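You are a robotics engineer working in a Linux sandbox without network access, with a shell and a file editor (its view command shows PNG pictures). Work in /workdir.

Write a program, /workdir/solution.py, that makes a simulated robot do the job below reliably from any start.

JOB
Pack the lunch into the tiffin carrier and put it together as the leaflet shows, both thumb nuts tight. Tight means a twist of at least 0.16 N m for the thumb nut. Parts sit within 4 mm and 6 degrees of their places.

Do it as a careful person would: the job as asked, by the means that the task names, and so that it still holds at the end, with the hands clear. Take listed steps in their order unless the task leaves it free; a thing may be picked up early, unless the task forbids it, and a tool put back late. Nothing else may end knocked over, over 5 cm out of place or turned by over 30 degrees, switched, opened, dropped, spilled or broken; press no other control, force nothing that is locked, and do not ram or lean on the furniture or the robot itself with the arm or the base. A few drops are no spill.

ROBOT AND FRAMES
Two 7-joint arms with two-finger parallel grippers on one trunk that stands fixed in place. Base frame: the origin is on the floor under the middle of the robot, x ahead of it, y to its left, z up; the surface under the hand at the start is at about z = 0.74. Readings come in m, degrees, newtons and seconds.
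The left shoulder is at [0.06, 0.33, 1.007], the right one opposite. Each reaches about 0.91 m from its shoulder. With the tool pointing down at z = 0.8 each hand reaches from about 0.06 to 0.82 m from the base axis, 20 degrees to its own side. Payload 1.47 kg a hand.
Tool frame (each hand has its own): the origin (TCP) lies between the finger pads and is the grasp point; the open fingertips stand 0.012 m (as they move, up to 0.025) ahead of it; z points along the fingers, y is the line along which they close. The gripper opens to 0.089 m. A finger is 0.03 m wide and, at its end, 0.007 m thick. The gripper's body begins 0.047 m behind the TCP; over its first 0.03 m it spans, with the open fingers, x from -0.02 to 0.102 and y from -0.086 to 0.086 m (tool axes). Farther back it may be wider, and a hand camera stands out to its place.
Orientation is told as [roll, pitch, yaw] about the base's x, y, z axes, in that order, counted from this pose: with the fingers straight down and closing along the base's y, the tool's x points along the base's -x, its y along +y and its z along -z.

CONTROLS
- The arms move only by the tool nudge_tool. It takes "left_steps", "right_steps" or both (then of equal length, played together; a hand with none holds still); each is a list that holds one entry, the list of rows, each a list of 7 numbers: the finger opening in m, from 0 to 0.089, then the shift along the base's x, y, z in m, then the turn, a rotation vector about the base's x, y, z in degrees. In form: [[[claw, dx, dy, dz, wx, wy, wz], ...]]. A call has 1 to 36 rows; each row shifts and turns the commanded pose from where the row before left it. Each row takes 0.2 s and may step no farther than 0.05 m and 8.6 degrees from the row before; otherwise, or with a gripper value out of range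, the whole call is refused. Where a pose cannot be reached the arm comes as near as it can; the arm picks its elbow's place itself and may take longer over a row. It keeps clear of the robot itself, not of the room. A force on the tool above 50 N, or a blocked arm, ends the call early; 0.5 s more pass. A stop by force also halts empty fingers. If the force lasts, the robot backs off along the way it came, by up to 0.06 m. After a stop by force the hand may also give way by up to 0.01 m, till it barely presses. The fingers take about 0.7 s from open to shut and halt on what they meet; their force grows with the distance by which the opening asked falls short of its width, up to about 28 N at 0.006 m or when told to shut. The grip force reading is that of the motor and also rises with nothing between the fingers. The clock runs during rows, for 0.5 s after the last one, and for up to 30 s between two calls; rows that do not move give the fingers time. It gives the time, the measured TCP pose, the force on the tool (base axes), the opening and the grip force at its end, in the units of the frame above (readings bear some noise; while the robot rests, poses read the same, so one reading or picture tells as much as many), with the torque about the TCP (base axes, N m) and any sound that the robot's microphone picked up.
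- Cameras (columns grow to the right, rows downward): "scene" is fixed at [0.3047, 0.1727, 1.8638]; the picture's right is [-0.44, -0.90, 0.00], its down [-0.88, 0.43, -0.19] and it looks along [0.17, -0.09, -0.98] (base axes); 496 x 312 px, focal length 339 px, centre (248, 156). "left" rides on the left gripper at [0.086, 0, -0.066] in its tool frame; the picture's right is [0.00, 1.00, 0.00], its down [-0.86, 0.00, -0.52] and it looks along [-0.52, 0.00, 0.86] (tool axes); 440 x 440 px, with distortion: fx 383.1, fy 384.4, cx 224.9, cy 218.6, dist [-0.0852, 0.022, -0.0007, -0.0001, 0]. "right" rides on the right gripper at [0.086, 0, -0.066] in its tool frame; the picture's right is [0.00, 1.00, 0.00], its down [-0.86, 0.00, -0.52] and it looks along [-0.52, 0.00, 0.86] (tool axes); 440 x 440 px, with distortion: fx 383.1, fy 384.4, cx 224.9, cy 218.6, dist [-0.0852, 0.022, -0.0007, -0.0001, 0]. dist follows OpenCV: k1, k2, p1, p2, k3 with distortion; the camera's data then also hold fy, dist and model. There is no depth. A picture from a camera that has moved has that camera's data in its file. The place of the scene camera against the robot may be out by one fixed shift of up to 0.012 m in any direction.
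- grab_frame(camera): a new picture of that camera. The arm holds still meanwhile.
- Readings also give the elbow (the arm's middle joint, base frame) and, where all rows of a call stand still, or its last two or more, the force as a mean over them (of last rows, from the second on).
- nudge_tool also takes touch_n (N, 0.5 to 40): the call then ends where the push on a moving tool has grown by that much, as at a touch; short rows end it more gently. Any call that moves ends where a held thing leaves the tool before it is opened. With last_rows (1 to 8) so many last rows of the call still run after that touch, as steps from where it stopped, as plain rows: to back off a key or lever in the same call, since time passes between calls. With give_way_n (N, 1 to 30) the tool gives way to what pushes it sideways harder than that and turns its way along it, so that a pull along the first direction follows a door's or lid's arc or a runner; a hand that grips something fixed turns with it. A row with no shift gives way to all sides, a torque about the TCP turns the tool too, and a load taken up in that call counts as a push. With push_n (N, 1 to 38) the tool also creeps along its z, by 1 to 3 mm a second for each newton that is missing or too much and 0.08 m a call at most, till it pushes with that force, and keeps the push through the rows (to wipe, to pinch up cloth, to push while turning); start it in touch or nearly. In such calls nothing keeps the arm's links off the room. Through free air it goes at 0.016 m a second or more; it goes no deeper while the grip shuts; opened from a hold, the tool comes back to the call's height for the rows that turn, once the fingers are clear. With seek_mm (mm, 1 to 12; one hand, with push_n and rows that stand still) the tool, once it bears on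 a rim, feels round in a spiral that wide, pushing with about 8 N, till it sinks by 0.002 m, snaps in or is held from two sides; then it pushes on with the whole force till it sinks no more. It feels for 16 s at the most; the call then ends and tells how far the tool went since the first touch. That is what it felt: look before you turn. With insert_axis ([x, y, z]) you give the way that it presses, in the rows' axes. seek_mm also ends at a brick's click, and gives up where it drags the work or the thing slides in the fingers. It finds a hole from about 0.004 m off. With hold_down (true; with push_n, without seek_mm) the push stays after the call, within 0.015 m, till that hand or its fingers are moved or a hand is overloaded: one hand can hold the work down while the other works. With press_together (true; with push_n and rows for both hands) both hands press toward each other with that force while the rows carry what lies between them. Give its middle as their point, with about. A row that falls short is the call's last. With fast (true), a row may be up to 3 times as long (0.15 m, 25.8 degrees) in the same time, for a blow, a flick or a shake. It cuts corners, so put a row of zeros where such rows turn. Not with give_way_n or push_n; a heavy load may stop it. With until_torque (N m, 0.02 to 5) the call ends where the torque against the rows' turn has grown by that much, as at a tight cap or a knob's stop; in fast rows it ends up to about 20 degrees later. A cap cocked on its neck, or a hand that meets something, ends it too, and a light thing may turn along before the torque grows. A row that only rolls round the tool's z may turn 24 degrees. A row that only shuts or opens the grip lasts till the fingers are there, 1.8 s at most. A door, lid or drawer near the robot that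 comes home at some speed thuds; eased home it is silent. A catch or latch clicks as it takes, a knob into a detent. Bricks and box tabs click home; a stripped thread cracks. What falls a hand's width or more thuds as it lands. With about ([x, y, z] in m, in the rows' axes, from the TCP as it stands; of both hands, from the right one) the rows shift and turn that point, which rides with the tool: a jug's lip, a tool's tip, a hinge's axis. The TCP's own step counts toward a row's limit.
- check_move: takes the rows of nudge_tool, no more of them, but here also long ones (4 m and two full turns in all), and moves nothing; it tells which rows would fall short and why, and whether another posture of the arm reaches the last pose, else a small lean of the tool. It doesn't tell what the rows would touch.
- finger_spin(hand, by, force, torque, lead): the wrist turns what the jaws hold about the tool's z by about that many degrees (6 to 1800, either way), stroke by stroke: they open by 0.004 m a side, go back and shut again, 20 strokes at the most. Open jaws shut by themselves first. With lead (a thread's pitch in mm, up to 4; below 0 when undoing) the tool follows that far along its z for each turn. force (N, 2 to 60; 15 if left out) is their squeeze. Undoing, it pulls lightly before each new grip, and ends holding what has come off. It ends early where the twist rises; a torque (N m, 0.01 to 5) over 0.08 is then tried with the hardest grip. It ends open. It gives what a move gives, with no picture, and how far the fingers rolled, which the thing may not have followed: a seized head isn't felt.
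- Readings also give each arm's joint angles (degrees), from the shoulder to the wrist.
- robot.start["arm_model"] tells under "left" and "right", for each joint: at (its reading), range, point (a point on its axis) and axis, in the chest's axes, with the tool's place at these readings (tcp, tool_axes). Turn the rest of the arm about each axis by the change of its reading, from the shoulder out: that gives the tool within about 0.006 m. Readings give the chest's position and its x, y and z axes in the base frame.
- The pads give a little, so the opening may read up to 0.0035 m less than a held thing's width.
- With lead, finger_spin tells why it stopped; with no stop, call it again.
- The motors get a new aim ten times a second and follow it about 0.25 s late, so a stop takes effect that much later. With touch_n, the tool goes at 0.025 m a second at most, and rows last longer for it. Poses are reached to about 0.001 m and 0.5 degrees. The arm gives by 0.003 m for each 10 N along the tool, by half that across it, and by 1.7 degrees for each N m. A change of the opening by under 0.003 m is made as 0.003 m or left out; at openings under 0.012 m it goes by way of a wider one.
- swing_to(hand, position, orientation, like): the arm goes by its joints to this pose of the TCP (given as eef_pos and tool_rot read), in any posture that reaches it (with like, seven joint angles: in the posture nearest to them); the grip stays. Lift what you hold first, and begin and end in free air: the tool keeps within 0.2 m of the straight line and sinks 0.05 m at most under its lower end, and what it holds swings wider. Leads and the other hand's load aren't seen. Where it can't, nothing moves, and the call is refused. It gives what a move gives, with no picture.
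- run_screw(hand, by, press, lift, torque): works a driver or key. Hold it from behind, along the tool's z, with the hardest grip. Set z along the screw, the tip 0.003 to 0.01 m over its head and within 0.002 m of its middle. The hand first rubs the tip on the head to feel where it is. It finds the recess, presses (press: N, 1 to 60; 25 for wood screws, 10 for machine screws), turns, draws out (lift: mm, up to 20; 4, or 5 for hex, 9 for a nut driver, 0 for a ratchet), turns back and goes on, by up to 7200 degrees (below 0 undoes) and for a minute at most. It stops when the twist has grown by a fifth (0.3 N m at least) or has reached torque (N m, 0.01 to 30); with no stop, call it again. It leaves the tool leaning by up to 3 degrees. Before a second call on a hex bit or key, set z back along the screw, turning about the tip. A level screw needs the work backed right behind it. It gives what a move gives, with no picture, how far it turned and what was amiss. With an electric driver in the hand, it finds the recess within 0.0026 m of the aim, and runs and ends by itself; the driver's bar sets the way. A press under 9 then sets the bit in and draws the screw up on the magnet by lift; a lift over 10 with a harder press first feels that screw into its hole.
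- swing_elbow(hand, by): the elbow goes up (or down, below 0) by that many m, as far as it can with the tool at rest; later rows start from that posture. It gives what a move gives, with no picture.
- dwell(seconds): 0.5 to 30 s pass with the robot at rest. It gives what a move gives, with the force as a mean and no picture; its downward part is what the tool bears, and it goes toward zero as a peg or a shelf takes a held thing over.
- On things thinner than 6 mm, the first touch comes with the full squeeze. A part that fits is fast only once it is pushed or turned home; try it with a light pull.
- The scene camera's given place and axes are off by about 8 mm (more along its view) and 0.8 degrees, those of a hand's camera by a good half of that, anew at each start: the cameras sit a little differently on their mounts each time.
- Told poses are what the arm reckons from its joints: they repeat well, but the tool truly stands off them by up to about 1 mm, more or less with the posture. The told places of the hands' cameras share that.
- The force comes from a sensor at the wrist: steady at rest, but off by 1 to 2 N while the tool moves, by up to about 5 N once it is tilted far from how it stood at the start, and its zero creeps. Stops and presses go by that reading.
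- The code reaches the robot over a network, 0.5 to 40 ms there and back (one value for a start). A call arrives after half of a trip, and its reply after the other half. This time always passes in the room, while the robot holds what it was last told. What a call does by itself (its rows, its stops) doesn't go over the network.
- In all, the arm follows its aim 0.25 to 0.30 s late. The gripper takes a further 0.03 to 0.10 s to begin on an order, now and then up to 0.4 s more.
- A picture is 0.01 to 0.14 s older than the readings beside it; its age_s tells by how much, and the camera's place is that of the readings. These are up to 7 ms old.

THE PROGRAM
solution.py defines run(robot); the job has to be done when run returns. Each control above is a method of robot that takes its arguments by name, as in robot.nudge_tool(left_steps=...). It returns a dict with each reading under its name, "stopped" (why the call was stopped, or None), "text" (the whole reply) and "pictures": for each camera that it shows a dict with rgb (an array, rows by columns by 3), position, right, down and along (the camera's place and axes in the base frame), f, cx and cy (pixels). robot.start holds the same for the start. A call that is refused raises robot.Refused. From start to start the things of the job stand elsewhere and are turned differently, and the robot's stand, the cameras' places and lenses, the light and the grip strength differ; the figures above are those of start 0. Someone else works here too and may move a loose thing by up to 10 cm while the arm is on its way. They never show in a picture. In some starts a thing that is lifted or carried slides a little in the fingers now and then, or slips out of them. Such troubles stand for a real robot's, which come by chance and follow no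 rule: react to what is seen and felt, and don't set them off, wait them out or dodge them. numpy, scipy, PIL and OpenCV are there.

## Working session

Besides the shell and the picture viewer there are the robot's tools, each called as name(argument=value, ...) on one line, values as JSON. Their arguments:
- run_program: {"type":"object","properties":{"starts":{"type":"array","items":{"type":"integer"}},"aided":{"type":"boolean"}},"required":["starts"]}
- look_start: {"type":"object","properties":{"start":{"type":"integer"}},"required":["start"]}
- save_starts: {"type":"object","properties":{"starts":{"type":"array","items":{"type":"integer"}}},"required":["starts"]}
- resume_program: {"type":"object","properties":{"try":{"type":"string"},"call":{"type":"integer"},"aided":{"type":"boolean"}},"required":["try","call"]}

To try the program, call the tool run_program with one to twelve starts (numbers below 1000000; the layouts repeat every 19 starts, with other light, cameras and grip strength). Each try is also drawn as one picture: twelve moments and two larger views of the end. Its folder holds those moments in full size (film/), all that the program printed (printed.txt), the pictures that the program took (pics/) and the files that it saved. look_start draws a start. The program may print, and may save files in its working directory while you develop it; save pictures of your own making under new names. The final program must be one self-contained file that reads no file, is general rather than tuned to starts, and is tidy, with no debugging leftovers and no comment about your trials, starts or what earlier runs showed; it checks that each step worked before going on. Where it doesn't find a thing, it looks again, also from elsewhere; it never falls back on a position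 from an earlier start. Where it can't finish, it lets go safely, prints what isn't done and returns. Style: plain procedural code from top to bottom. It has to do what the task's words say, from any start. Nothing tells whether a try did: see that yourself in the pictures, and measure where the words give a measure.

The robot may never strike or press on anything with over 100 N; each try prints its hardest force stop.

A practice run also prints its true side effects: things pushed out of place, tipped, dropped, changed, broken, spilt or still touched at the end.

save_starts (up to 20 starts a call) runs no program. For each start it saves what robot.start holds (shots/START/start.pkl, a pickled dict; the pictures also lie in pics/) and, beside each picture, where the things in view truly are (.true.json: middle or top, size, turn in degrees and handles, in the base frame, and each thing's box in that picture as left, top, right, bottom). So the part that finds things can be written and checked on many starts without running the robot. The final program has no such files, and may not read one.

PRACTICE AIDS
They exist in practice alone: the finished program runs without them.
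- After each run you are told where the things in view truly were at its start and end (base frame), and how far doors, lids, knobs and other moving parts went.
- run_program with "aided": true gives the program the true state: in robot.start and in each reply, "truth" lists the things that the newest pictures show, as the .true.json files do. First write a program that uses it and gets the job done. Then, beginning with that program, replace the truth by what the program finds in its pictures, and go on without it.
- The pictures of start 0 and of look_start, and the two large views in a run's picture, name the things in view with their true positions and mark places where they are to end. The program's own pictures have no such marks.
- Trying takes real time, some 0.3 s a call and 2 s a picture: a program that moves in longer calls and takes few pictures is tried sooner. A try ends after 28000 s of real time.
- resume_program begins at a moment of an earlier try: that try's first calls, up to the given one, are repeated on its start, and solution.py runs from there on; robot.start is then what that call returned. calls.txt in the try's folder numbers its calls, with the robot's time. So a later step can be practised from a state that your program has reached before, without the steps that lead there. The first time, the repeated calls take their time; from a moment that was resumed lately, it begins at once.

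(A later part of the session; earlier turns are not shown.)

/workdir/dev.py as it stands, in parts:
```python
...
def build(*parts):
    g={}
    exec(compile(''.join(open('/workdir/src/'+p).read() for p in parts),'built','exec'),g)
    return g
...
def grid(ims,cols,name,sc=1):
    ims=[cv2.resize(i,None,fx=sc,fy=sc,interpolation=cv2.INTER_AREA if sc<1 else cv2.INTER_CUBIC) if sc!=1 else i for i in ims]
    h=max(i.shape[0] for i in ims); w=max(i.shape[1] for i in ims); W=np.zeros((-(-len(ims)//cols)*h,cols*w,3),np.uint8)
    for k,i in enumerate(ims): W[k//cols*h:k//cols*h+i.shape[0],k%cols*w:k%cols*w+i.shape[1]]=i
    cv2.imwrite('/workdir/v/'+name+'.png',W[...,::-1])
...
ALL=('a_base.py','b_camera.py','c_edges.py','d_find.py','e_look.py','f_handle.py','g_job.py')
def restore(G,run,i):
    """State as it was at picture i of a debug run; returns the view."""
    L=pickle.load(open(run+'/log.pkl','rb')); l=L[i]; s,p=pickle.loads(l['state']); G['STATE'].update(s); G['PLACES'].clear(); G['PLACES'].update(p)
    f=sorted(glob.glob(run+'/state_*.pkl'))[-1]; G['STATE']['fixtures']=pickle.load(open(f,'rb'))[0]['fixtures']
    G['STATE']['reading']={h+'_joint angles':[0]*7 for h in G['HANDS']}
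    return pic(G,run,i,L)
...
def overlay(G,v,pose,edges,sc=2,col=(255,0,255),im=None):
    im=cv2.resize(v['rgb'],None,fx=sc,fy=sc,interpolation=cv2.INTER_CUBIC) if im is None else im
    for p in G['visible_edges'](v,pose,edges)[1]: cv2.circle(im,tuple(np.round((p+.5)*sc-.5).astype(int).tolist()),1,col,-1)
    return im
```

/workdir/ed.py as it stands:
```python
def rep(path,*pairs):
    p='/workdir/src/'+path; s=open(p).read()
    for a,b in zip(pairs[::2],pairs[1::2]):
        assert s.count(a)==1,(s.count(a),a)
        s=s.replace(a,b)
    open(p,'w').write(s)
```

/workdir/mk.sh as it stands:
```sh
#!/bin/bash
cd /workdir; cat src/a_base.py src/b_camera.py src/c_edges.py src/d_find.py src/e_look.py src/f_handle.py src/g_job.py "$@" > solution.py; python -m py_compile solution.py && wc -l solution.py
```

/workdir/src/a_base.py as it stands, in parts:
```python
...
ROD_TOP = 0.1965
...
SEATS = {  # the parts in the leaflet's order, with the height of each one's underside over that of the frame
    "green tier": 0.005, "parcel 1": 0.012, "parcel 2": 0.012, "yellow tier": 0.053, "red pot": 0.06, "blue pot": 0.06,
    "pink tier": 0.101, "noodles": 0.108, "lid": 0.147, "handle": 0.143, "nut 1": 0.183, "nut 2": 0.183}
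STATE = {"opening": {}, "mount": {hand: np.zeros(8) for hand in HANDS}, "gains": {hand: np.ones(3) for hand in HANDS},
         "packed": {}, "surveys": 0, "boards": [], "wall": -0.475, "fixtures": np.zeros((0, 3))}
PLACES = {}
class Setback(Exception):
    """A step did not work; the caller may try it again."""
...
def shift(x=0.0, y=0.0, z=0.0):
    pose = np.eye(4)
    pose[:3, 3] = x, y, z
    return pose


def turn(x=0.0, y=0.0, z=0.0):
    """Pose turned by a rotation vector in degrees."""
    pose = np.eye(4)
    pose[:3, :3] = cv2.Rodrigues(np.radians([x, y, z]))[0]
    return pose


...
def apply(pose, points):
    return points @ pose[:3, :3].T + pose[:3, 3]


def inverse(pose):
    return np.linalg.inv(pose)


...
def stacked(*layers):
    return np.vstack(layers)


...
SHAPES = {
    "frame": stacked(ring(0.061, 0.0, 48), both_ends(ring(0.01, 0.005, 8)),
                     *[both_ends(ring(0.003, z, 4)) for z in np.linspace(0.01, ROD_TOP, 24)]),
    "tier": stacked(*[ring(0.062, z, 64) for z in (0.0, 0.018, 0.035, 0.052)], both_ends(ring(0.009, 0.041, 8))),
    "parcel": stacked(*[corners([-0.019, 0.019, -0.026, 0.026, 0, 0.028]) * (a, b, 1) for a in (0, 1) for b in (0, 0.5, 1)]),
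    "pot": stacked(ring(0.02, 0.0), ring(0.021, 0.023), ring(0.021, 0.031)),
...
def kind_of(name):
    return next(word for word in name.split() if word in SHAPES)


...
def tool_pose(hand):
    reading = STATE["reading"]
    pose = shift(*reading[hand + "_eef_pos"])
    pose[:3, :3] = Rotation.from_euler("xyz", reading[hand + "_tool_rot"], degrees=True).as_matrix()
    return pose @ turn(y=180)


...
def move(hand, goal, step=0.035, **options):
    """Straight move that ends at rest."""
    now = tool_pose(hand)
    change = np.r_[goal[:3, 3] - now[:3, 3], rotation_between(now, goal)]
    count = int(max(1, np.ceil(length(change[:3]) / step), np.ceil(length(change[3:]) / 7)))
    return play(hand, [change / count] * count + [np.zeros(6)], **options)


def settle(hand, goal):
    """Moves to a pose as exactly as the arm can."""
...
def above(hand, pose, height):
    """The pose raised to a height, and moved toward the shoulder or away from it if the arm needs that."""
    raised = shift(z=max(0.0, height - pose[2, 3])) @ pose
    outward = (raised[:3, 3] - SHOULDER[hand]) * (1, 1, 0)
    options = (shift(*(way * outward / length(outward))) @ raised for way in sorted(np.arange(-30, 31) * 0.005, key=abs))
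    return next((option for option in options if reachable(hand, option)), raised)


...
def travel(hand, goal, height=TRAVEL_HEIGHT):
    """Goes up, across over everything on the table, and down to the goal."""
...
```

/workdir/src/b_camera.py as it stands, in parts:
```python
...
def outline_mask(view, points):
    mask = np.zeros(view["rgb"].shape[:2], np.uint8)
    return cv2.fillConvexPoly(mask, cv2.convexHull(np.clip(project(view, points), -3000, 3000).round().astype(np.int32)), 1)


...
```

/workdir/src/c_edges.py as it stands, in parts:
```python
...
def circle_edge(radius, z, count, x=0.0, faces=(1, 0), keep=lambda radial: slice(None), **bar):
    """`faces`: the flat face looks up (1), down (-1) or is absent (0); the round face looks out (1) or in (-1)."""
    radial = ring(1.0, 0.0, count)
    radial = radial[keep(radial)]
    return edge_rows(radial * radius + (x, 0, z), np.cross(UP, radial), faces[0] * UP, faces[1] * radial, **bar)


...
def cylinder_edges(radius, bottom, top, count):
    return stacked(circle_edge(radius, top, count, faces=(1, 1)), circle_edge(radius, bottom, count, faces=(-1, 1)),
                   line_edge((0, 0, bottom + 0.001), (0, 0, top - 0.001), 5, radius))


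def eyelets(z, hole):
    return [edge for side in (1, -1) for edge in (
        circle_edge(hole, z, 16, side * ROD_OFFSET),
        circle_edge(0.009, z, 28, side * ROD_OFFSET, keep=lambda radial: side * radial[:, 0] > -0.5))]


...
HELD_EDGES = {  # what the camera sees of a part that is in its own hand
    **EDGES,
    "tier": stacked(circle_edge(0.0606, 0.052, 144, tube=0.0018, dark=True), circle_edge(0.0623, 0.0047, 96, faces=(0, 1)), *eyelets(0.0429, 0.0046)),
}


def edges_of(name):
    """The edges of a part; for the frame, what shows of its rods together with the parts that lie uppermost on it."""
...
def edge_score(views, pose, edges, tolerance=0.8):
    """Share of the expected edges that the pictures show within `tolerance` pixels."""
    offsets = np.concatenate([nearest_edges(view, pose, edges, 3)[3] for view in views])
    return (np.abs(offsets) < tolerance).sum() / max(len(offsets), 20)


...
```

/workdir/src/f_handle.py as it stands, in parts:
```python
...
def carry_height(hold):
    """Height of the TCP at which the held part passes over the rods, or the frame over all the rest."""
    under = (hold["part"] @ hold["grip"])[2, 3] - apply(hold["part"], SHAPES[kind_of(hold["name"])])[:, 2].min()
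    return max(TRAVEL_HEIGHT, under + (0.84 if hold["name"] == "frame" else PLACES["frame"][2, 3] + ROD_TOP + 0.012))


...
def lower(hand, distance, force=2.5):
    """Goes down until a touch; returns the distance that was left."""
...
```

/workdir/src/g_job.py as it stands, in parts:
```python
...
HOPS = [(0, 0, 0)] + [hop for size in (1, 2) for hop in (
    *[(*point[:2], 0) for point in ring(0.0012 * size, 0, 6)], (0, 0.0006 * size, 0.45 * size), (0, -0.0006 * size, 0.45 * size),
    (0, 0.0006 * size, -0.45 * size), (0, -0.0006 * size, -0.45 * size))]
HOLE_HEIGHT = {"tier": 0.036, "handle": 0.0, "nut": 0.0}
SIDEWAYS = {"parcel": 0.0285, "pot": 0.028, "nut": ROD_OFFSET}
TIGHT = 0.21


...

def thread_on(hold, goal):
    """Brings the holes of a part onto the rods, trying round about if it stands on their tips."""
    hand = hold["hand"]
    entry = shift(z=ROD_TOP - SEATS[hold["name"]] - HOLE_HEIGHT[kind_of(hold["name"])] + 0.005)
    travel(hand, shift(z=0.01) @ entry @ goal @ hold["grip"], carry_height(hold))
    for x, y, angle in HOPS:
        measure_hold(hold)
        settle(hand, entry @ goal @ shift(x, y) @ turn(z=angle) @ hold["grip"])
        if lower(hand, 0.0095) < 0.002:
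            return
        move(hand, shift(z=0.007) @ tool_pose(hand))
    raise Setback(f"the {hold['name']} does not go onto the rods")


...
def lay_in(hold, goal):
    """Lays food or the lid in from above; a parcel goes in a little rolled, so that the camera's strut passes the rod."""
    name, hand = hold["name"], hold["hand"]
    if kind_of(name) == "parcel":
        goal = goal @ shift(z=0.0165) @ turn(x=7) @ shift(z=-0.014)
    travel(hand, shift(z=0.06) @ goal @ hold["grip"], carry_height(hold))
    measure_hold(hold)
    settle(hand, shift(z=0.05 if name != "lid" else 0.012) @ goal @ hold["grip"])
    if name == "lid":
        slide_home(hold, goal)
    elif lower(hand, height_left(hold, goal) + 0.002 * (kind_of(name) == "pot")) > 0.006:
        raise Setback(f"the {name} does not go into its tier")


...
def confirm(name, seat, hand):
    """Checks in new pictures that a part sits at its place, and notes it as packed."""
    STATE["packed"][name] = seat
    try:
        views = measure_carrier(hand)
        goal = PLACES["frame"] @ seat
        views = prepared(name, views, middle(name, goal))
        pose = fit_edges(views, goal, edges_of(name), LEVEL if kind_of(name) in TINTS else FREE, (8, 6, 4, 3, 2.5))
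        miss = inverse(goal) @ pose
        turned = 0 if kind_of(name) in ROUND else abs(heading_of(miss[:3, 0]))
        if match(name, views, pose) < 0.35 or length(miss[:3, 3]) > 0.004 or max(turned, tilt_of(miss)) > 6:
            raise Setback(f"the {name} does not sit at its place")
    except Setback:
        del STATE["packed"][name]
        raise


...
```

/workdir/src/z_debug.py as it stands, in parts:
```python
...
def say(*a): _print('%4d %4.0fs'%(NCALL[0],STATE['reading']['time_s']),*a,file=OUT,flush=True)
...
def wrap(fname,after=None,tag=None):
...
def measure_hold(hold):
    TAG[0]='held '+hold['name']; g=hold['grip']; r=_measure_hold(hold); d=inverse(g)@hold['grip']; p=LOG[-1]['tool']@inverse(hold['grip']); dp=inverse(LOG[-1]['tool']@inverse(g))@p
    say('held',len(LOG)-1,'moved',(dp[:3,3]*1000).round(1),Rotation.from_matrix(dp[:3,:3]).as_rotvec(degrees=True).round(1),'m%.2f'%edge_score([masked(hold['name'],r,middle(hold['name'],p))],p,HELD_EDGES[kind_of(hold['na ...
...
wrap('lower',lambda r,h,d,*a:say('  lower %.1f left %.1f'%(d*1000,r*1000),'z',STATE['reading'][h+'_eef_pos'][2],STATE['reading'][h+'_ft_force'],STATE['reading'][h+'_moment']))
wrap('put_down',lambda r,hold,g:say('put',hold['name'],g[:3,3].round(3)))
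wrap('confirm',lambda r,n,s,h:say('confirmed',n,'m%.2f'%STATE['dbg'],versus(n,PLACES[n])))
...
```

View /workdir/v/a.png

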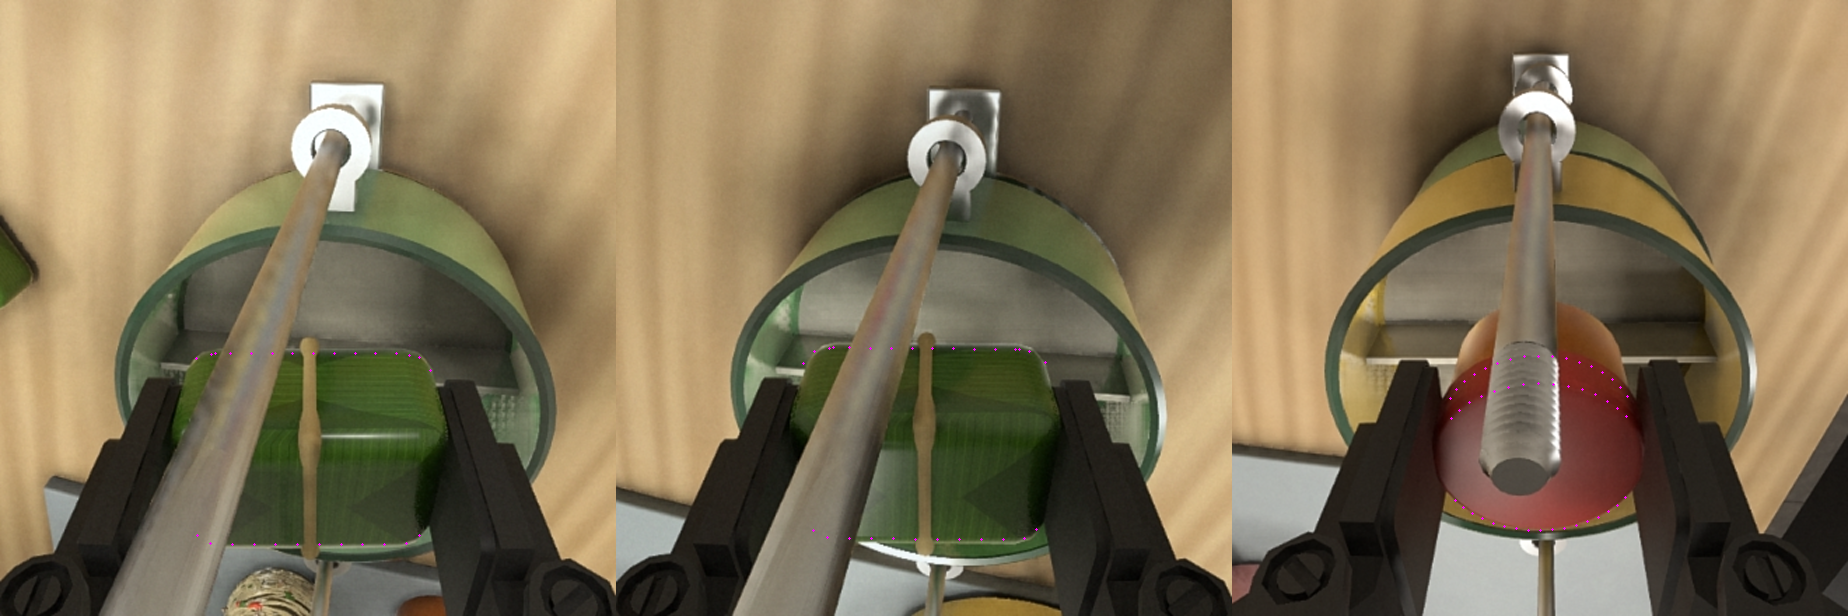

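```bash
cd /workdir && python - <<'E'
from ed import rep
rep('c_edges.py','''*eyelets(0.0429, 0.0046)),
''','''*eyelets(0.0429, 0.0046)),
    "pot": stacked(cylinder_edges(0.0207, 0.0226, 0.031, 72), circle_edge(0.019, 0.0, 72, faces=(0, 1))),
''')
rep('g_job.py','''def thread_on(hold, goal):
    """Brings the holes of a part onto the rods, trying round about if it stands on their tips."""
    hand = hold["hand"]
    entry = shift(z=ROD_TOP - SEATS[hold["name"]] - HOLE_HEIGHT[kind_of(hold["name"])] + 0.005)
    travel(hand, shift(z=0.01) @ entry @ goal @ hold["grip"], carry_height(hold))
    for x, y, angle in HOPS:
        measure_hold(hold)
        settle(hand, entry @ goal @ shift(x, y) @ turn(z=angle) @ hold["grip"])
        if lower(hand, 0.0095) < 0.002:
            return
        move(hand, shift(z=0.007) @ tool_pose(hand))
''','''def carrier_seen(hold, view):
    """How well the carrier shows at its place, beside the held part."""
    hidden = outline_mask(view, apply(view["tool"] @ inverse(hold["grip"]), SHAPES[kind_of(hold["name"])]))
    return edge_score([{**view, "free": view["free"] & (hidden == 0)}], PLACES["frame"], edges_of("frame"), 2.0)


def bring_over(hold, goal):
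    """Carries a part to above its place, and checks there how it is held and that the carrier has not moved."""
    pose = goal @ hold["grip"]
    travel(hold["hand"], shift(z=max(0.0, carry_height(hold) - pose[2, 3])) @ pose, carry_height(hold))
    if carrier_seen(hold, measure_hold(hold)) < 0.0:
        raise Setback("the carrier has moved")


def thread_on(hold, goal):
    """Brings the holes of a part onto the rods, trying round about if it stands on their tips."""
    hand = hold["hand"]
    entry = shift(z=ROD_TOP - SEATS[hold["name"]] - HOLE_HEIGHT[kind_of(hold["name"])] + 0.005)
    for x, y, angle in HOPS:
        settle(hand, entry @ goal @ shift(x, y) @ turn(z=angle) @ hold["grip"])
        if lower(hand, 0.0105) < 0.002:
            return
        move(hand, shift(z=0.007) @ tool_pose(hand))
        measure_hold(hold)
''',
'''    """Lays food or the lid in from above; a parcel goes in a little rolled, so that the camera's strut passes the rod."""
    name, hand = hold["name"], hold["hand"]
    if kind_of(name) == "parcel":
        goal = goal @ shift(z=0.0165) @ turn(x=7) @ shift(z=-0.014)
    travel(hand, shift(z=0.06) @ goal @ hold["grip"], carry_height(hold))
    measure_hold(hold)
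    settle(hand, shift(z=0.05 if name != "lid" else 0.012) @ goal @ hold["grip"])
''','''    """Lays food or the lid in from above."""
    name, hand = hold["name"], hold["hand"]
    settle(hand, shift(z=max(0.02, 0.95 - (goal @ hold["grip"])[2, 3])) @ goal @ hold["grip"])
''',
'''        goal = PLACES["frame"] @ seat
        if kind_of(name) in HOLE_HEIGHT:
''','''        goal = PLACES["frame"] @ seat @ (PARCEL_ROLL if kind_of(name) == "parcel" else np.eye(4))
        bring_over(hold, goal)
        if kind_of(name) in HOLE_HEIGHT:
''',
'''TIGHT = 0.21
''','''PARCEL_ROLL = shift(z=0.0165) @ turn(x=7) @ shift(z=-0.014)  # lets the camera's strut pass the rod
TIGHT = 0.21
''')
rep('z_debug.py',"""wrap('put_down',""","""wrap('carrier_seen',lambda r,h,v:say('  seen %.2f'%r))
wrap('put_down',""")
E
./mk.sh src/z_debug.py; sed -i 's/^    far=/    STATE["wall"]=STATE["wall"]+0.0\n    far=/' t_plan.py; (timeout 560 python t_plan.py 0 > o0 2>&1 &) ; timeout 560 python t_plan.py 1 > o1 2>&1; sleep 8; cat o0 o1
```

```text
1552 solution.py
0 2s [0.56 0.03 0.74] 102 dL0.58 dR0.62: Flf gr:L p1:R p2:L yr:L rt:R bt:R pr:L ns:R ld:R he:R n1:R(move)R n2:R
2 3s [0.5  0.07 0.74] 113 dL0.51 dR0.59: Frf gr:L p1:L p2:R yr:L rt:R bt:R pr:L ns:R ld:R he:R n1:R(move)R n2:R(move)R
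4 3s [0.54 0.07 0.74] 113 dL0.55 dR0.63: <parcel 2 l> <nut 2 r> Flf gr:L p1:R(move)R p2:R yr:L rt:R(turn)R(tip)R bt:R pr:L ns:R ld:R he:R n1:L(move)L n2:R
6 3s [0.54 0.02 0.74] 96 dL0.58 dR0.60: <parcel 2 l> Flf gr:L p1:R p2:L yr:L rt:R bt:R pr:L ns:R ld:R he:R n1:R n2:R(turn)R(tip)R
8 4s [0.46 0.15 0.74] 125 dL0.44 dR0.62: Flf gr:L p1:R p2:R(move)R yr:L rt:L bt:L pr:L ns:R(move)L ld:R he:R n1:R(move)R n2:R(move)R
10 3s [0.56 0.07 0.74] 113 dL0.57 dR0.64: Frf gr:L p1:L p2:L yr:L rt:R(move)R bt:L pr:L ns:L ld:R he:R n1:L n2:L
12 3s [ 0.53 -0.05  0.75] 74 dL0.60 dR0.55: <red pot l> <noodles l> Flf gr:L p1:L p2:R yr:L rt:L bt:R pr:L ns:L ld:R he:R n1:L n2:L(move)L
14 3s [0.56 0.01 0.74] -91 stay dL0.60 dR0.61: gr:L p1:R p2:R yr:L rt:R(move)R bt:R pr:L ns:R ld:R he:R n1:R n2:L
16 2s [0.53 0.   0.74] 91 dL0.57 dR0.57: <parcel 2 l> Flf gr:L p1:R p2:R(move)R yr:L rt:R bt:L pr:L ns:R ld:R he:R n1:R n2:R
18 3s [ 0.54 -0.05  0.75] 74 dL0.61 dR0.56: <noodles l> Flf gr:L p1:L p2:R yr:L rt:R bt:L pr:L ns:L ld:R he:R n1:R n2:L(move)L
1 3s [0.51 0.02 0.74] 96 dL0.55 dR0.57: Frf gr:L p1:L p2:R(move)R yr:L rt:L bt:R pr:L ns:R ld:R he:R n1:R n2:R(move)R
3 3s [0.42 0.12 0.74] -79 stay dL0.41 dR0.57: gr:L p1:R p2:R yr:L rt:L bt:R(move)R pr:L ns:L ld:R he:R n1:R(move)R n2:R(move)R
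5 2s [0.5  0.02 0.74] 96 dL0.54 dR0.56: Frf gr:L p1:R p2:R yr:L rt:R bt:R pr:L ns:R ld:R he:R n1:R(move)R n2:R(move)R
7 3s [0.34 0.15 0.74] 125 dL0.33 dR0.55: Frf gr:L p1:L(move)L p2:R yr:L rt:L bt:R pr:L ns:R ld:R he:R n1:L n2:R(move)R
9 2s [0.5  0.05 0.74] 108 dL0.52 dR0.58: Frf gr:L p1:R p2:R yr:L rt:R(move)R bt:R pr:L ns:R ld:R he:R n1:R n2:R
11 2s [0.54 0.   0.74] 91 dL0.58 dR0.59: Flf gr:L p1:R p2:R yr:R rt:R bt:R pr:L ns:R ld:R he:R n1:R(move)R n2:R
13 3s [0.56 0.02 0.74] 96 dL0.59 dR0.61: Flf gr:L p1:R p2:R(move)R yr:L rt:R bt:R pr:L ns:R ld:R he:R n1:R n2:L(move)L
15 3s [0.45 0.07 0.74] 113 dL0.47 dR0.55: <nut 2 r> Frf gr:L p1:R(move)R p2:R yr:R rt:L bt:R(move)R pr:L ns:L ld:R he:R n1:L n2:R
17 3s [0.51 0.11 0.74] 125 dL0.50 dR0.63: <parcel 1 r> <nut 2 l> Flf gr:L p1:R p2:L(move)L yr:L rt:L bt:R pr:L ns:L ld:R he:R n1:R n2:L
```

run_program(starts=[0,3,14,4,6,12], aided=true)

```text
start 0: the program ran to its end; ended at 862 s after 625 calls; force stops 0; side effects: none; picture: runs/016_start0/film.png
truly, at the start (base frame, m): tiffin frame middle [0.596, 0.069, 0.838], turned -32.0 degrees; green tier middle [0.408, 0.451, 0.776], turned -153.0 degrees; yellow tier middle [0.634, 0.271, 0.776], turned -11.0 degrees; pink tier middle [0.657, 0.457, 0.776], turned 14.0 degrees; sticky rice parcel middle [0.423, -0.163, 0.764], turned 107.0 degrees; dressing pot middle [0.395, -0.271, 0.765], turned -109.0 degrees; sticky rice parcel middle [0.42, 0.003, 0.754], turned 122.0 degrees; peanut pot middle [0.39, -0.391, 0.76], turned 72.0 degrees; noodle salad helping middle [0.523, -0.135, 0.765], turned 87.0 degrees; tiffin lid middle [0.554, -0.302, 0.764], turned 87.0 degrees; carrying handle middle [0.665, -0.208, 0.788], turned 87.0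 degrees; thumb nut middle [0.748, -0.041, 0.747], turned 174.0 degrees; thumb nut middle [0.584, -0.137, 0.757], turned 162.0 degrees; lunch board middle [0.538, -0.231, 0.745], turned -93.0 degrees; tier board middle [0.532, 0.354, 0.745], turned -86.0 degrees
truly, at the end (base frame, m): tiffin frame middle [0.56, 0.036, 0.838], turned -78.0 degrees; green tier middle [0.561, 0.037, 0.771], turned 102.0 degrees; yellow tier middle [0.634, 0.271, 0.776], turned -11.0 degrees; pink tier middle [0.657, 0.457, 0.776], turned 14.0 degrees; sticky rice parcel middle [0.555, 0.068, 0.766], turned 102.0 degrees; dressing pot middle [0.395, -0.271, 0.765], turned -109.0 degrees; sticky rice parcel middle [0.567, 0.01, 0.766], turned 102.0 degrees; peanut pot middle [0.39, -0.391, 0.76], turned 72.0 degrees; noodle salad helping middle [0.523, -0.135, 0.765], turned 87.0 degrees; tiffin lid middle [0.554, -0.302, 0.764], turned 87.0 degrees; carrying handle middle [0.665, -0.208, 0.788], turned 87.0 degrees; thumb nut middle [0.748, -0.041, 0.747], turned 174.0 degrees; thumb nut middle [0.584, -0.137, 0.757], turned 162.0 degrees; tier board middle [0.532, 0.354, 0.745], turned -86.0 degrees
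298 Setback: the parcel 1 does not sit at its place.
441 Setback: there is no way to take the parcel 2.
485 Setback: there is no way to take the parcel 2.
530 Setback: there is no way to take the parcel 2.
575 Setback: there is no way to take the parcel 2.
620 Setback: there is no way to take the parcel 2.
620 Not done (gave up after 5 attempts): parcel 2, yellow tier, red pot, blue pot, pink tier, noodles, lid, handle

start 3: the program ran to its end; ended at 1353 s after 1081 calls; force stops 0; side effects: none; picture: runs/016_start3/film.png
truly, at the start (base frame, m): tiffin frame middle [0.416, 0.119, 0.838], turned -79.0 degrees; green tier middle [0.326, 0.511, 0.776], turned -159.0 degrees; yellow tier middle [0.343, 0.323, 0.776], turned -90.0 degrees; pink tier middle [0.562, 0.433, 0.776], turned 111.0 degrees; sticky rice parcel middle [0.414, -0.335, 0.759], turned 6.0 degrees; dressing pot middle [0.5, -0.038, 0.765], turned 138.0 degrees; sticky rice parcel middle [0.267, 0.111, 0.754], turned 126.0 degrees; peanut pot middle [0.293, -0.344, 0.755], turned 97.0 degrees; noodle salad helping middle [0.42, -0.065, 0.765], turned 90.0 degrees; tiffin lid middle [0.469, -0.208, 0.764], turned 1.0 degrees; carrying handle middle [0.565, -0.13, 0.788], turned 90.0 degrees; thumb nut middle [0.261, -0.22, 0.747], turned 165.0 degrees; thumb nut middle [0.336, -0.192, 0.757], turned 68.0 degrees; lunch board middle [0.44, -0.16, 0.745], turned -90.0 degrees; tier board middle [0.44, 0.416, 0.745], turned -89.0 degrees
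truly, at the end (base frame, m): tiffin frame middle [0.416, 0.119, 0.838], turned -79.0 degrees; green tier middle [0.416, 0.118, 0.771], turned 100.0 degrees; yellow tier middle [0.418, 0.119, 0.819], turned -79.0 degrees; pink tier middle [0.417, 0.119, 0.867], turned 100.0 degrees; tiffin lid middle [0.416, 0.119, 0.901], turned 27.0 degrees; carrying handle middle [0.416, 0.118, 0.921], turned 100.0 degrees; thumb nut middle [0.261, -0.22, 0.747], turned 165.0 degrees; thumb nut middle [0.336, -0.192, 0.757], turned 68.0 degrees; tier board middle [0.44, 0.416, 0.745], turned -89.0 degrees
820 Setback: the carrier is not where it was.
881 Setback: the handle is not where it was.
956 Setback: the handle is not where it was.
1015 Setback: the handle is not where it was.
1076 Setback: the handle is not where it was.
1076 Not done (gave up after 5 attempts): handle, nut 1, nut 2

start 14: the program ran to its end; ended at 1419 s after 1137 calls; force stops 0; side effects: none; picture: runs/016_start14/film.png
truly, at the start (base frame, m): tiffin frame middle [0.563, 0.007, 0.838], turned -91.0 degrees; green tier middle [0.467, 0.409, 0.776], turned -80.0 degrees; yellow tier middle [0.489, 0.206, 0.776], turned -88.0 degrees; pink tier middle [0.688, 0.375, 0.776], turned 147.0 degrees; sticky rice parcel middle [0.697, -0.097, 0.754], turned -107.0 degrees; dressing pot middle [0.378, -0.274, 0.765], turned 178.0 degrees; sticky rice parcel middle [0.422, -0.211, 0.764], turned 91.0 degrees; peanut pot middle [0.403, -0.389, 0.765], turned -151.0 degrees; noodle salad helping middle [0.529, -0.156, 0.765], turned -107.0 degrees; tiffin lid middle [0.542, -0.294, 0.764], turned -91.0 degrees; carrying handle middle [0.652, -0.236, 0.788], turned 87.0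 degrees; thumb nut middle [0.717, -0.185, 0.747], turned -43.0 degrees; thumb nut middle [0.434, -0.049, 0.747], turned 110.0 degrees; lunch board middle [0.525, -0.261, 0.745], turned -93.0 degrees; tier board middle [0.55, 0.3, 0.745], turned -90.0 degrees; tiffin leaflet middle [0.867, 0.013, 0.873], turned -94.0 degrees
truly, at the end (base frame, m): tiffin frame middle [0.563, 0.007, 0.838], turned -90.0 degrees; green tier middle [0.562, 0.007, 0.771], turned -90.0 degrees; yellow tier middle [0.562, 0.008, 0.819], turned -90.0 degrees; pink tier middle [0.562, 0.008, 0.867], turned 90.0 degrees; tiffin lid middle [0.563, 0.007, 0.901], turned -61.0 degrees; carrying handle middle [0.546, -0.208, 0.759], turned 10.0 degrees; thumb nut middle [0.434, -0.049, 0.747], turned 110.0 degrees; tier board middle [0.55, 0.3, 0.745], turned -90.0 degrees
859 Setback: the handle does not go down onto its seat.
934 Setback: the handle is not where it was.
1000 Setback: the handle is not where it was.
1066 Setback: the handle is not where it was.
1132 Setback: the handle is not where it was.
1132 Not done (gave up after 5 attempts): handle, nut 1, nut 2

start 4: the program ran to its end; ended at 677 s after 505 calls; force stops 0; side effects: none; picture: runs/016_start4/film.png
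truly, at the start (base frame, m): tiffin frame middle [0.642, 0.112, 0.838], turned -113.0 degrees; green tier middle [0.541, 0.513, 0.776], turned -111.0 degrees; yellow tier middle [0.557, 0.33, 0.776], turned -176.0 degrees; pink tier middle [0.737, 0.346, 0.776], turned 86.0 degrees; sticky rice parcel middle [0.692, -0.049, 0.764], turned 89.0 degrees; dressing pot middle [0.462, -0.209, 0.76], turned -87.0 degrees; sticky rice parcel middle [0.486, 0.13, 0.754], turned -77.0 degrees; peanut pot middle [0.613, -0.344, 0.755], turned -136.0 degrees; noodle salad helping middle [0.62, -0.065, 0.765], turned 90.0 degrees; tiffin lid middle [0.66, -0.23, 0.764], turned 90.0 degrees; carrying handle middle [0.765, -0.13, 0.788], turned 90.0 degrees; thumb nut middle [0.83, 0.029, 0.747], turned 123.0 degrees; thumb nut middle [0.478, 0.045, 0.747], turned -87.0 degrees; tier board middle [0.632, 0.412, 0.745], turned -86.0 degrees; lunch board middle [0.64, -0.16, 0.745], turned -90.0 degrees
truly, at the end (base frame, m): tiffin frame middle [0.543, 0.065, 0.844], turned -67.0 degrees; green tier middle [0.541, 0.513, 0.776], turned -111.0 degrees; yellow tier middle [0.557, 0.33, 0.776], turned -176.0 degrees; pink tier middle [0.737, 0.346, 0.776], turned 86.0 degrees; sticky rice parcel middle [0.692, -0.049, 0.764], turned 89.0 degrees; dressing pot middle [0.462, -0.209, 0.76], turned -87.0 degrees; sticky rice parcel middle [0.544, -0.142, 0.764], turned -14.0 degrees; peanut pot middle [0.613, -0.344, 0.755], turned -136.0 degrees; noodle salad helping middle [0.62, -0.065, 0.765], turned 90.0 degrees; tiffin lid middle [0.66, -0.23, 0.764], turned 90.0 degrees; carrying handle middle [0.765, -0.13, 0.788], turned 90.0 degrees; thumb nut middle [0.83, 0.029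, 0.747], turned 123.0 degrees; thumb nut middle [0.576, -0.43, 0.747], turned -144.0 degrees; tier board middle [0.632, 0.412, 0.745], turned -86.0 degrees
264 Setback: the carrier is not where it was.
338 Setback: the carrier is not where it was.
392 Setback: the carrier is not where it was.
446 Setback: the carrier is not where it was.
500 Setback: the carrier is not where it was.
500 Not done (gave up after 5 attempts): green tier, parcel 1, parcel 2, yellow tier, red pot, blue pot, pink tier

start 6: the program ran to its end; ended at 769 s after 597 calls; force stops 0; side effects: none; picture: runs/016_start6/film.png
truly, at the start (base frame, m): tiffin frame middle [0.673, 0.101, 0.838], turned -78.0 degrees; green tier middle [0.558, 0.462, 0.776], turned 179.0 degrees; yellow tier middle [0.554, 0.308, 0.776], turned 179.0 degrees; pink tier middle [0.761, 0.47, 0.776], turned 154.0 degrees; sticky rice parcel middle [0.543, -0.412, 0.754], turned -5.0 degrees; dressing pot middle [0.694, -0.131, 0.765], turned 109.0 degrees; sticky rice parcel middle [0.466, 0.094, 0.754], turned 152.0 degrees; peanut pot middle [0.63, -0.385, 0.755], turned -99.0 degrees; noodle salad helping middle [0.62, -0.115, 0.765], turned 90.0 degrees; tiffin lid middle [0.66, -0.28, 0.764], turned 90.0 degrees; carrying handle middle [0.765, -0.18, 0.788], turned 90.0 degrees; thumb nut middle [0.458, -0.148, 0.747], turned -156.0 degrees; thumb nut middle [0.477, -0.349, 0.752], turned 88.0 degrees; lunch board middle [0.64, -0.21, 0.745], turned -90.0 degrees; tier board middle [0.636, 0.383, 0.745], turned -91.0 degrees
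truly, at the end (base frame, m): tiffin frame middle [0.539, 0.019, 0.843], turned -91.0 degrees; green tier middle [0.558, 0.462, 0.776], turned 179.0 degrees; yellow tier middle [0.554, 0.308, 0.776], turned 179.0 degrees; pink tier middle [0.761, 0.47, 0.776], turned 154.0 degrees; sticky rice parcel middle [0.543, -0.412, 0.754], turned -5.0 degrees; dressing pot middle [0.694, -0.131, 0.765], turned 109.0 degrees; sticky rice parcel middle [0.511, 0.176, 0.754], turned -138.0 degrees; peanut pot middle [0.63, -0.385, 0.755], turned -99.0 degrees; noodle salad helping middle [0.62, -0.115, 0.765], turned 90.0 degrees; tiffin lid middle [0.66, -0.28, 0.764], turned 90.0 degrees; carrying handle middle [0.765, -0.18, 0.788], turned 90.0 degrees; thumb nut middle [0.458, -0.148, 0.747], turned -156.0 degrees; thumb nut middle [0.477, -0.349, 0.752], turned 88.0 degrees; tier board middle [0.636, 0.383, 0.745], turned -91.0 degrees
153 Setback: the right camera could not be measured.
340 Setback: the carrier is not where it was.
394 Setback: the carrier is not where it was.
466 Setback: the carrier is not where it was.
538 Setback: the carrier is not where it was.
592 Setback: the carrier is not where it was.
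592 Not done (gave up after 5 attempts): green tier, parcel 1, parcel 2, yellow tier, red pot, blue pot, pink tier

start 12: the program ran to its end; ended at 1237 s after 963 calls; force stops 0; side effects: none; picture: runs/016_start12/film.png
truly, at the start (base frame, m): tiffin frame middle [0.625, 0.17, 0.838], turned -90.0 degrees; green tier middle [0.504, 0.527, 0.776], turned 179.0 degrees; yellow tier middle [0.448, 0.25, 0.771], turned -91.0 degrees; pink tier middle [0.682, 0.446, 0.776], turned 89.0 degrees; sticky rice parcel middle [0.42, -0.143, 0.76], turned 94.0 degrees; dressing pot middle [0.485, -0.052, 0.765], turned 104.0 degrees; sticky rice parcel middle [0.519, 0.096, 0.754], turned -81.0 degrees; peanut pot middle [0.407, -0.235, 0.755], turned -101.0 degrees; noodle salad helping middle [0.57, -0.015, 0.765], turned 90.0 degrees; tiffin lid middle [0.593, -0.2, 0.764], turned 73.0 degrees; carrying handle middle [0.715, -0.08, 0.788], turned 90.0 degrees; thumb nut middle [0.728, 0.235, 0.747], turned 124.0 degrees; thumb nut middle [0.727, 0.076, 0.747], turned -152.0 degrees; lunch board middle [0.59, -0.11, 0.745], turned -90.0 degrees; tier board middle [0.582, 0.448, 0.745], turned -91.0 degrees
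truly, at the end (base frame, m): tiffin frame middle [0.532, -0.047, 0.848], turned -104.0 degrees; green tier middle [0.532, -0.047, 0.781], turned 76.0 degrees; yellow tier middle [0.532, -0.047, 0.829], turned -104.0 degrees; pink tier middle [0.531, -0.048, 0.877], turned 76.0 degrees; noodle salad helping middle [0.532, -0.047, 0.873], turned 76.0 degrees; carrying handle middle [0.715, -0.08, 0.788], turned 90.0 degrees; thumb nut middle [0.728, 0.235, 0.747], turned 124.0 degrees; thumb nut middle [0.727, 0.076, 0.747], turned -152.0 degrees; tier board middle [0.582, 0.448, 0.745], turned -91.0 degrees
779 Setback: the noodles does not sit at its place.
823 Setback: there is no way to take the noodles.
868 Setback: there is no way to take the noodles.
913 Setback: there is no way to take the noodles.
958 Setback: there is no way to take the noodles.
958 Not done (gave up after 5 attempts): noodles, lid, handle, nut 1, nut 2
```

```bash
cd /workdir && c(){ cut -c1-150 runs/016_start$1/dbg.txt | awk -v a=$2 -v b=$3 '$1>=a && $1<=b'; }; echo S0; c 0 230 445; echo S4; c 4 120 340; echo S6; c 6 0 345
```

```text
S0
 232  316s carrier left 43 [0.5601 0.0353 0.74  ] 101.67 m0.75  [ 0.1 -0.7  0.2] y-0.3 t0/0
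 232  316s confirmed green tier m0.86 at [0.56  0.035 0.771] err [ 0.1 -0.7  0. ] y-0.3 t0/0
 232  316s == install('parcel 1',)
 242  331s carrier right 46 [0.5602 0.0361 0.74  ] 102.10 m0.70  [0.2 0.1 0.2] y0.1 t0/0
 248  338s look right parcel 1 at [ 0.422 -0.163  0.764] err [-0.9  0.2  0. ] y0.0 t0/0
 268  363s take right parcel 1 fit True c0.09 at [ 0.422 -0.163  0.764] err [-0.9  0.3  0. ] y0.0 t0/0 gap 0.0508 4.0
 271  366s held 49 moved [-2.6  0.9 -4.1] [ 0.1  2.1 -0.3] m0.90  [-0.8 -2.6 -3.5] y0.1 t7/7
 271  366s   seen 0.85
 282  385s   lower 160.5 left 0.0 z 0.7901 [-0.1, 0.2, -0.6] [-0.02, -0.02, 0.0]
 298  404s carrier right 53 [0.5606 0.0363 0.74  ] 101.96 m0.68  [0.6 0.3 0.2] y-0.0 t0/0
 298  404s ** Setback: the parcel 1 does not sit at its place.
 343  452s   wall -0.584 missing []
 353  485s carrier left 69 [0.5604 0.0357 0.74  ] 101.57 m0.73  [ 0.4 -0.3  0.2] y-0.4 t0/0
 359  491s look left parcel 1 at [0.423 0.005 0.757] err [3.  1.7 3.4] y-0.5 t91/0
 369  507s carrier right 74 [0.5601 0.0363 0.74  ] 101.69 m0.70  [0.1 0.3 0.2] y-0.3 t0/0
 375  513s look right parcel 1 at [0.42  0.003 0.754] err [-0.1 -0.   0. ] y-1.0 t0/0
 385  528s carrier left 79 [0.5605 0.0354 0.74  ] 101.56 m0.74  [ 0.5 -0.6  0.2] y-0.4 t0/0
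 391  534s look left parcel 1 at [0.42  0.002 0.754] err [-0.3 -1.2  0. ] y-0.7 t0/0
 411  561s take left parcel 1 fit True c0.02 at [0.419 0.003 0.754] err [-0.8  0.   0. ] y-0.5 t0/0 gap 0.0508 4.4
 414  563s held 82 moved [ 2.5 -0.4  3.3] [ 0.1  0.  -0.2] m0.74  [-0.3 -2.8  2.4] y-0.4 t7/7
 414  563s   seen 0.80
 425  582s   lower 165.7 left 2.8 z 0.7862 [0.1, 0.2, 0.3] [-0.02, 0.04, 0.0]
 441  600s carrier left 86 [0.5607 0.0354 0.74  ] 101.58 m0.75  [ 0.7 -0.6  0.2] y-0.4 t0/0
 441  600s confirmed parcel 1 m0.70 at [0.566 0.007 0.766] err [-0.6 -2.5  0. ] y-0.4 t0/0
 441  600s == install('parcel 2',)
 441  600s ** Setback: there is no way to take the parcel 2.
S4
 128  170s look left parcel 2 at [0.485 0.131 0.754] err [-0.6  0.8  0. ] y0.3 t0/0
 142  189s take left parcel 2 fit True c0.06 at [0.485 0.131 0.754] err [-0.5  1.   0. ] y0.1 t0/0 gap 0.0504 3.5
 146  193s held 32 moved [ 0.9 -0.7  1.2] [-0.2  1.6  0.1] m0.78  [ 0.1 -0.5  1.8] y-0.0 t2/0
 156  205s   lower 25.0 left 1.6 z 0.7823 [-0.2, 0.2, 1.8] [-0.02, 0.0, -0.01]
 163  213s put parcel 2 [ 0.544 -0.142  0.75 ]
 170  224s look right nut 2 at [0.478 0.045 0.747] err [ 0.3 -0.2  0. ] y0.0 t0/0
 190  249s take right nut 2 fit True c0.00 at [0.478 0.045 0.747] err [ 0.4 -0.   0. ] y0.0 t0/0 gap 0.0235 21.7
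 194  255s held 36 moved [ 1.1 -0.1 -1.2] [-0.1 -1.7 -0. ] m1.00  [ 1.2 -0.2  0.3] y0.0 t2/0
 204  266s   lower 28.0 left 4.0 z 0.7705 [0.1, 0.4, 0.1] [-0.07, 0.01, 0.0]
 211  275s put nut 2 [ 0.576 -0.43   0.74 ]
 221  290s look left frame at [0.643 0.112 0.838] err [0.5 0.3 0.2] y-0.1 t0/0
 239  312s take left frame fit True c0.01 at [0.643 0.112 0.838] err [0.6 0.2 0.2] y-0.1 t0/0 gap 0.006 21.6
 250  324s   lower 28.0 left 17.9 z 0.9395 [-0.6, 0.6, -2.7] [0.09, -0.05, 0.01]
 255  330s put frame [0.544 0.066 0.74 ]
 255  330s == install('green tier',)
 264  339s ** Setback: the carrier is not where it was.
 329  431s   survey frame [ 1.  1. -6.] 0 4
 329  431s   wall -0.532 missing []
 338  442s ** Setback: the carrier is not where it was.
S6
   2    2s == explore()
  78   90s mount left [-4.26  2.1  -0.51  0.24 -0.21 -0.35 -0.   -0.06] 0.78
 115  134s mount right [-1.76 31.03 -7.99  2.82  0.36 -2.66 -0.33 -0.53] 0.06
 153  170s mount right [-1.01 30.36 -7.9   2.7   0.24 -3.03 -0.26 -0.43] 0.06
 153  170s ** Setback: the right camera could not be measured.
 242  268s mount right [-2.28 -3.59 11.2   0.04 -0.17 -0.18  0.   -0.11] 0.90
 242  268s   wall -0.582 missing []
 242  268s == stand_frame()
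 249  299s look left parcel 2 at [0.465 0.094 0.754] err [-1.1  0.4  0. ] y-3.4 t0/0
 269  324s take left parcel 2 fit True c0.00 at [0.465 0.095 0.754] err [-1.5  0.6  0. ] y-2.1 t0/0 gap 0.0508 4.0
 273  329s held 61 moved [ 3.7 -0.5  2.2] [-0.  -2.8 -0.6] m0.86  [1.2 1.  2.3] y-1.1 t3/0
 281  339s   lower 25.0 left 3.1 z 0.7729 [-0.3, -0.5, 0.0] [0.09, -0.03, -0.03]
 288  348s put parcel 2 [0.512 0.178 0.74 ]
 297  358s look left frame at [0.672 0.101 0.838] err [-0.6  0.   0.2] y-0.2 t0/0
 315  383s take left frame fit True c0.03 at [0.672 0.101 0.838] err [-0.5 -0.1  0.2] y-0.2 t0/0 gap 0.006 23.4
 326  395s   lower 28.0 left 13.0 z 0.935 [-0.1, -0.5, -3.1] [0.38, 0.01, -0.03]
 331  401s put frame [0.544 0.018 0.74 ]
 331  401s == install('green tier',)
 340  412s ** Setback: the carrier is not where it was.
```

```bash
cd /workdir && c(){ cut -c1-150 runs/016_start$1/dbg.txt | awk -v a=$2 -v b=$3 '$1>=a && $1<=b'; }; echo S3; c 3 640 885; echo S14; c 14 770 935; echo S12; c 12 715 825
```

```text
S3
 645  828s look left noodles at [ 0.422 -0.067  0.765] err [ 1.7 -1.5  0. ] y-5.3 t0/0
 661  851s take left noodles fit True c0.06 at [ 0.422 -0.066  0.765] err [ 1.9 -1.1  0. ] y-4.6 t0/0 gap 0.0508 2.5
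 664  853s held 112 moved [ 0.3 -0.2  3.6] [-0.1  2.   0.1] m0.71  [ 0.4 -0.8  3.4] y0.4 t2/1
 664  853s   seen 0.88
 674  867s   lower 76.9 left 2.8 z 0.8758 [-1.0, 0.0, -0.7] [0.01, -0.16, 0.04]
 689  883s carrier left 116 [0.4168 0.1186 0.74  ] 100.30 m0.72  [ 0.8 -0.4  0.2] y-0.7 t0/0
 689  883s confirmed noodles m0.43 at [0.417 0.119 0.863] err [ 0.8 -0.4  0. ] y0.3 t0/0
 689  883s == install('lid',)
 699  899s carrier right 119 [0.4162 0.1192 0.74  ] 100.54 m0.71  [0.2 0.2 0.2] y-0.5 t0/0
 705  906s look right lid at [ 0.469 -0.208  0.764] err [-0.   0.2  0.5] y0.0 t0/0
 725  931s take right lid fit True c0.00 at [ 0.469 -0.208  0.764] err [-0.   0.2  0.5] y0.0 t0/0 gap 0.0208 25.1
 728  934s held 122 moved [ 0.6  0.5 -1.2] [0.  0.7 0. ] m0.95  [ 0.2  0.7 -0.3] y0.0 t1/0
 728  934s   seen 0.82
 739  947s   lower 27.4 left 2.6 z 0.9257 [-0.9, -0.4, 3.2] [-0.19, 0.06, 0.01]
 754  966s carrier right 126 [0.4159 0.1189 0.74  ] 100.34 m0.67  [-0.1 -0.1  0.2] y-0.7 t0/0
 754  966s confirmed lid m0.93 at [0.416 0.119 0.902] err [-0.1 -0.1  0.5] y0.0 t0/0
 754  966s == install('handle',)
 763  974s carrier right 129 [0.4158 0.1189 0.74  ] 100.34 m0.69  [-0.2 -0.1  0.2] y-0.7 t0/0
 769  984s look right handle at [ 0.565 -0.129  0.788] err [0.1 0.6 0. ] y0.0 t0/0
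 789 1010s take right handle fit True c0.08 at [ 0.565 -0.13   0.788] err [0.  0.3 0. ] y0.0 t0/0 gap 0.0155 25.3
 792 1012s held 132 moved [-1.9  0.7  2.8] [ 0.4  1.5 -0.4] m0.57  [-0.3 -0.3  2.7] y0.0 t2/0
 792 1012s   seen 1.00
 802 1022s   lower 10.5 left 0.2 z 1.0107 [-0.3, -0.1, -0.8] [-0.04, -0.04, 0.01]
 805 1028s   lower 51.0 left 5.6 z 0.9652 [0.1, 0.3, 0.2] [-0.02, -0.03, 0.01]
 807 1029s held 133 moved [-1.4  0.3 -0.5] [0.2 0.9 0.2] m0.48  [ 0.3 -0.2  2.3] y0.2 t1/0
 820 1043s ** Setback: the carrier is not where it was.
 865 1082s   survey handle [43. -5. -7.] 88 0
 865 1082s   wall -0.530 missing []
 875 1104s carrier left 153 [0.417  0.1184 0.74  ] 100.26 m0.44  [ 1.  -0.6  0.2] y-0.7 t0/0
 881 1111s ** Setback: the handle is not where it was.
S14
 772  993s carrier right 126 [0.5624 0.0074 0.74  ] 89.56 m0.68  [-0.6  0.4  0.2] y-0.4 t0/0
 772  993s confirmed lid m0.93 at [0.562 0.007 0.902] err [-0.6  0.4  0.5] y0.0 t0/0
 772  993s == install('handle',)
 781 1002s carrier right 129 [0.5625 0.0072 0.74  ] 89.83 m0.70  [-0.5  0.2  0.2] y-0.2 t0/0
 787 1008s look right handle at [ 0.652 -0.237  0.788] err [-0.5  0.4  0. ] y0.4 t0/0
 807 1032s take right handle fit True c0.09 at [ 0.652 -0.237  0.788] err [-0.5  0.3  0. ] y0.4 t0/0 gap 0.0155 19.9
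 810 1035s held 132 moved [-2.  -0.7  3.4] [-0.5  1.6  0.2] m0.58  [ 0.4 -0.4  2.8] y-0.1 t2/0
 810 1035s   seen 1.00
 820 1046s   lower 10.5 left -0.3 z 1.0098 [0.2, -0.1, -0.8] [-0.03, -0.03, -0.01]
 823 1052s   lower 51.1 left 6.4 z 0.9653 [-0.5, 0.1, -0.5] [-0.03, -0.07, 0.01]
 825 1052s held 133 moved [-1.4 -0.3 -0.4] [-0.3  0.9 -0.1] m0.54  [-0.4 -0.4  2.6] y-0.2 t1/0
 829 1057s   lower 8.5 left 5.7 z 0.9649 [-0.4, 0.0, 0.7] [-0.01, -0.05, 0.01]
 831 1058s held 134 moved [ 0.3 -0.1  0.7] [-0.1 -0.3  0. ] m0.52  [ 0.  -0.7  3.4] y-0.1 t1/0
 835 1063s   lower 8.2 left 6.6 z 0.9651 [0.0, 0.0, 0.7] [-0.03, -0.02, 0.01]
 837 1064s held 135 moved [ 0.1 -0.1 -0.2] [-0.1  0.   0. ] m0.51  [-0.   0.1  3.4] y-0.1 t1/0
 840 1068s   lower 8.0 left 6.3 z 0.965 [-0.1, 0.0, 0.2] [-0.01, -0.02, 0.0]
 842 1068s held 136 moved [0.2 0.1 0.2] [ 0.  -0.1  0. ] m0.52  [ 0.3 -0.1  3.4] y-0.1 t1/0
 846 1073s   lower 8.2 left 6.4 z 0.9649 [-0.2, 0.2, 0.6] [-0.04, -0.04, -0.01]
 848 1074s held 137 moved [-0.4  0.3 -0.3] [ 0.1  0.2 -0. ] m0.52  [-0.1 -0.4  3.1] y-0.1 t1/0
 851 1078s   lower 7.8 left 6.2 z 0.965 [0.1, 0.0, 0.2] [0.0, -0.05, 0.0]
 853 1079s held 138 moved [ 0.  -0.3 -0. ] [-0. -0.  0.] m0.52  [ 0.  -0.4  3.1] y-0.1 t1/0
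 856 1082s   lower 7.7 left 6.1 z 0.965 [-0.1, 0.5, 0.1] [-0.06, 0.0, 0.0]
 858 1083s held 139 moved [0.2 0.2 0. ] [ 0.1 -0.   0. ] m0.58  [-0.2  0.1  3.1] y-0.1 t1/0
 859 1084s ** Setback: the handle does not go down onto its seat.
 863 1090s   stop nudge_tool stopped in row 5 (right hand): the held thing left the tool; the commanded pose is now the measured one
 865 1098s   lower 96.0 left 0.0 z 0.8189 [-0.1, -0.3, 0.2] [0.03, -0.02, 0.01]
 919 1163s   wall -0.632 missing []
 928 1175s carrier right 158 [0.5624 0.0074 0.74  ] 89.62 m0.70  [-0.6  0.4  0.2] y-0.4 t0/0
 934 1181s ** Setback: the handle is not where it was.
S12
 716  946s carrier left 113 [ 0.5319 -0.0471  0.75  ] 76.11 m0.59  [-0.1 -0.1  0.2] y0.1 t0/0
 716  946s confirmed pink tier m0.76 at [ 0.532 -0.047  0.877] err [0.9 0.9 0. ] y0.1 t0/0
 716  946s == install('noodles',)
 725  955s carrier left 116 [ 0.532  -0.0472  0.75  ] 75.90 m0.53  [ 0.  -0.2  0.2] y-0.1 t0/0
 731  962s look left noodles at [0.466 0.4   0.765] err [1.8 0.1 0. ] y2.9 t0/0
 751  988s take left noodles fit True c0.05 at [0.466 0.4   0.765] err [ 1.7 -0.1  0. ] y3.1 t0/0 gap 0.0512 2.1
 754  992s held 119 moved [-0.1 -0.1  1.9] [0.  1.1 0. ] m0.48  [-0.1 -0.1  3.1] y0.0 t1/0
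 754  992s   seen 0.71
 764 1005s   lower 64.6 left 2.0 z 0.8869 [0.0, 0.0, 0.2] [0.03, 0.02, -0.02]
 779 1023s carrier left 123 [ 0.532  -0.0473  0.75  ] 75.85 m0.62  [ 0.  -0.3  0.2] y-0.2 t0/0
 779 1023s ** Setback: the noodles does not sit at its place.
 823 1061s   wall -0.490 missing []
 823 1061s ** Setback: there is no way to take the noodles.
```

```bash
cd /workdir && cat > t2.py <<'E'
from dev import *
G=build(*ALL); globals().update(G); np.set_printoptions(precision=1,suppress=True,linewidth=160)
ims=[]
for run,i in (('016_start3',132),('016_start14',132),('016_start14',122),('016_start0',49),('016_start3',112),('016_start4',36)):
    v=restore(G,'runs/'+run,i); h=STATE['hold']; ims.append(overlay(G,v,v['tool']@inverse(h['grip']),HELD_EDGES[kind_of(h['name'])],1.4))
grid(ims,3,'a')
ims=[]
for run,i in (('016_start3',134),('016_start3',135),('016_start3',136),('016_start12',120),('016_start12',121),('016_start12',122)):
    v=restore(G,'runs/'+run,i); ims.append(overlay(G,v,PLACES['frame'],edges_of('frame'),1.3))
grid(ims,3,'b')
E
python t2.py
```

```text
(no output)
```

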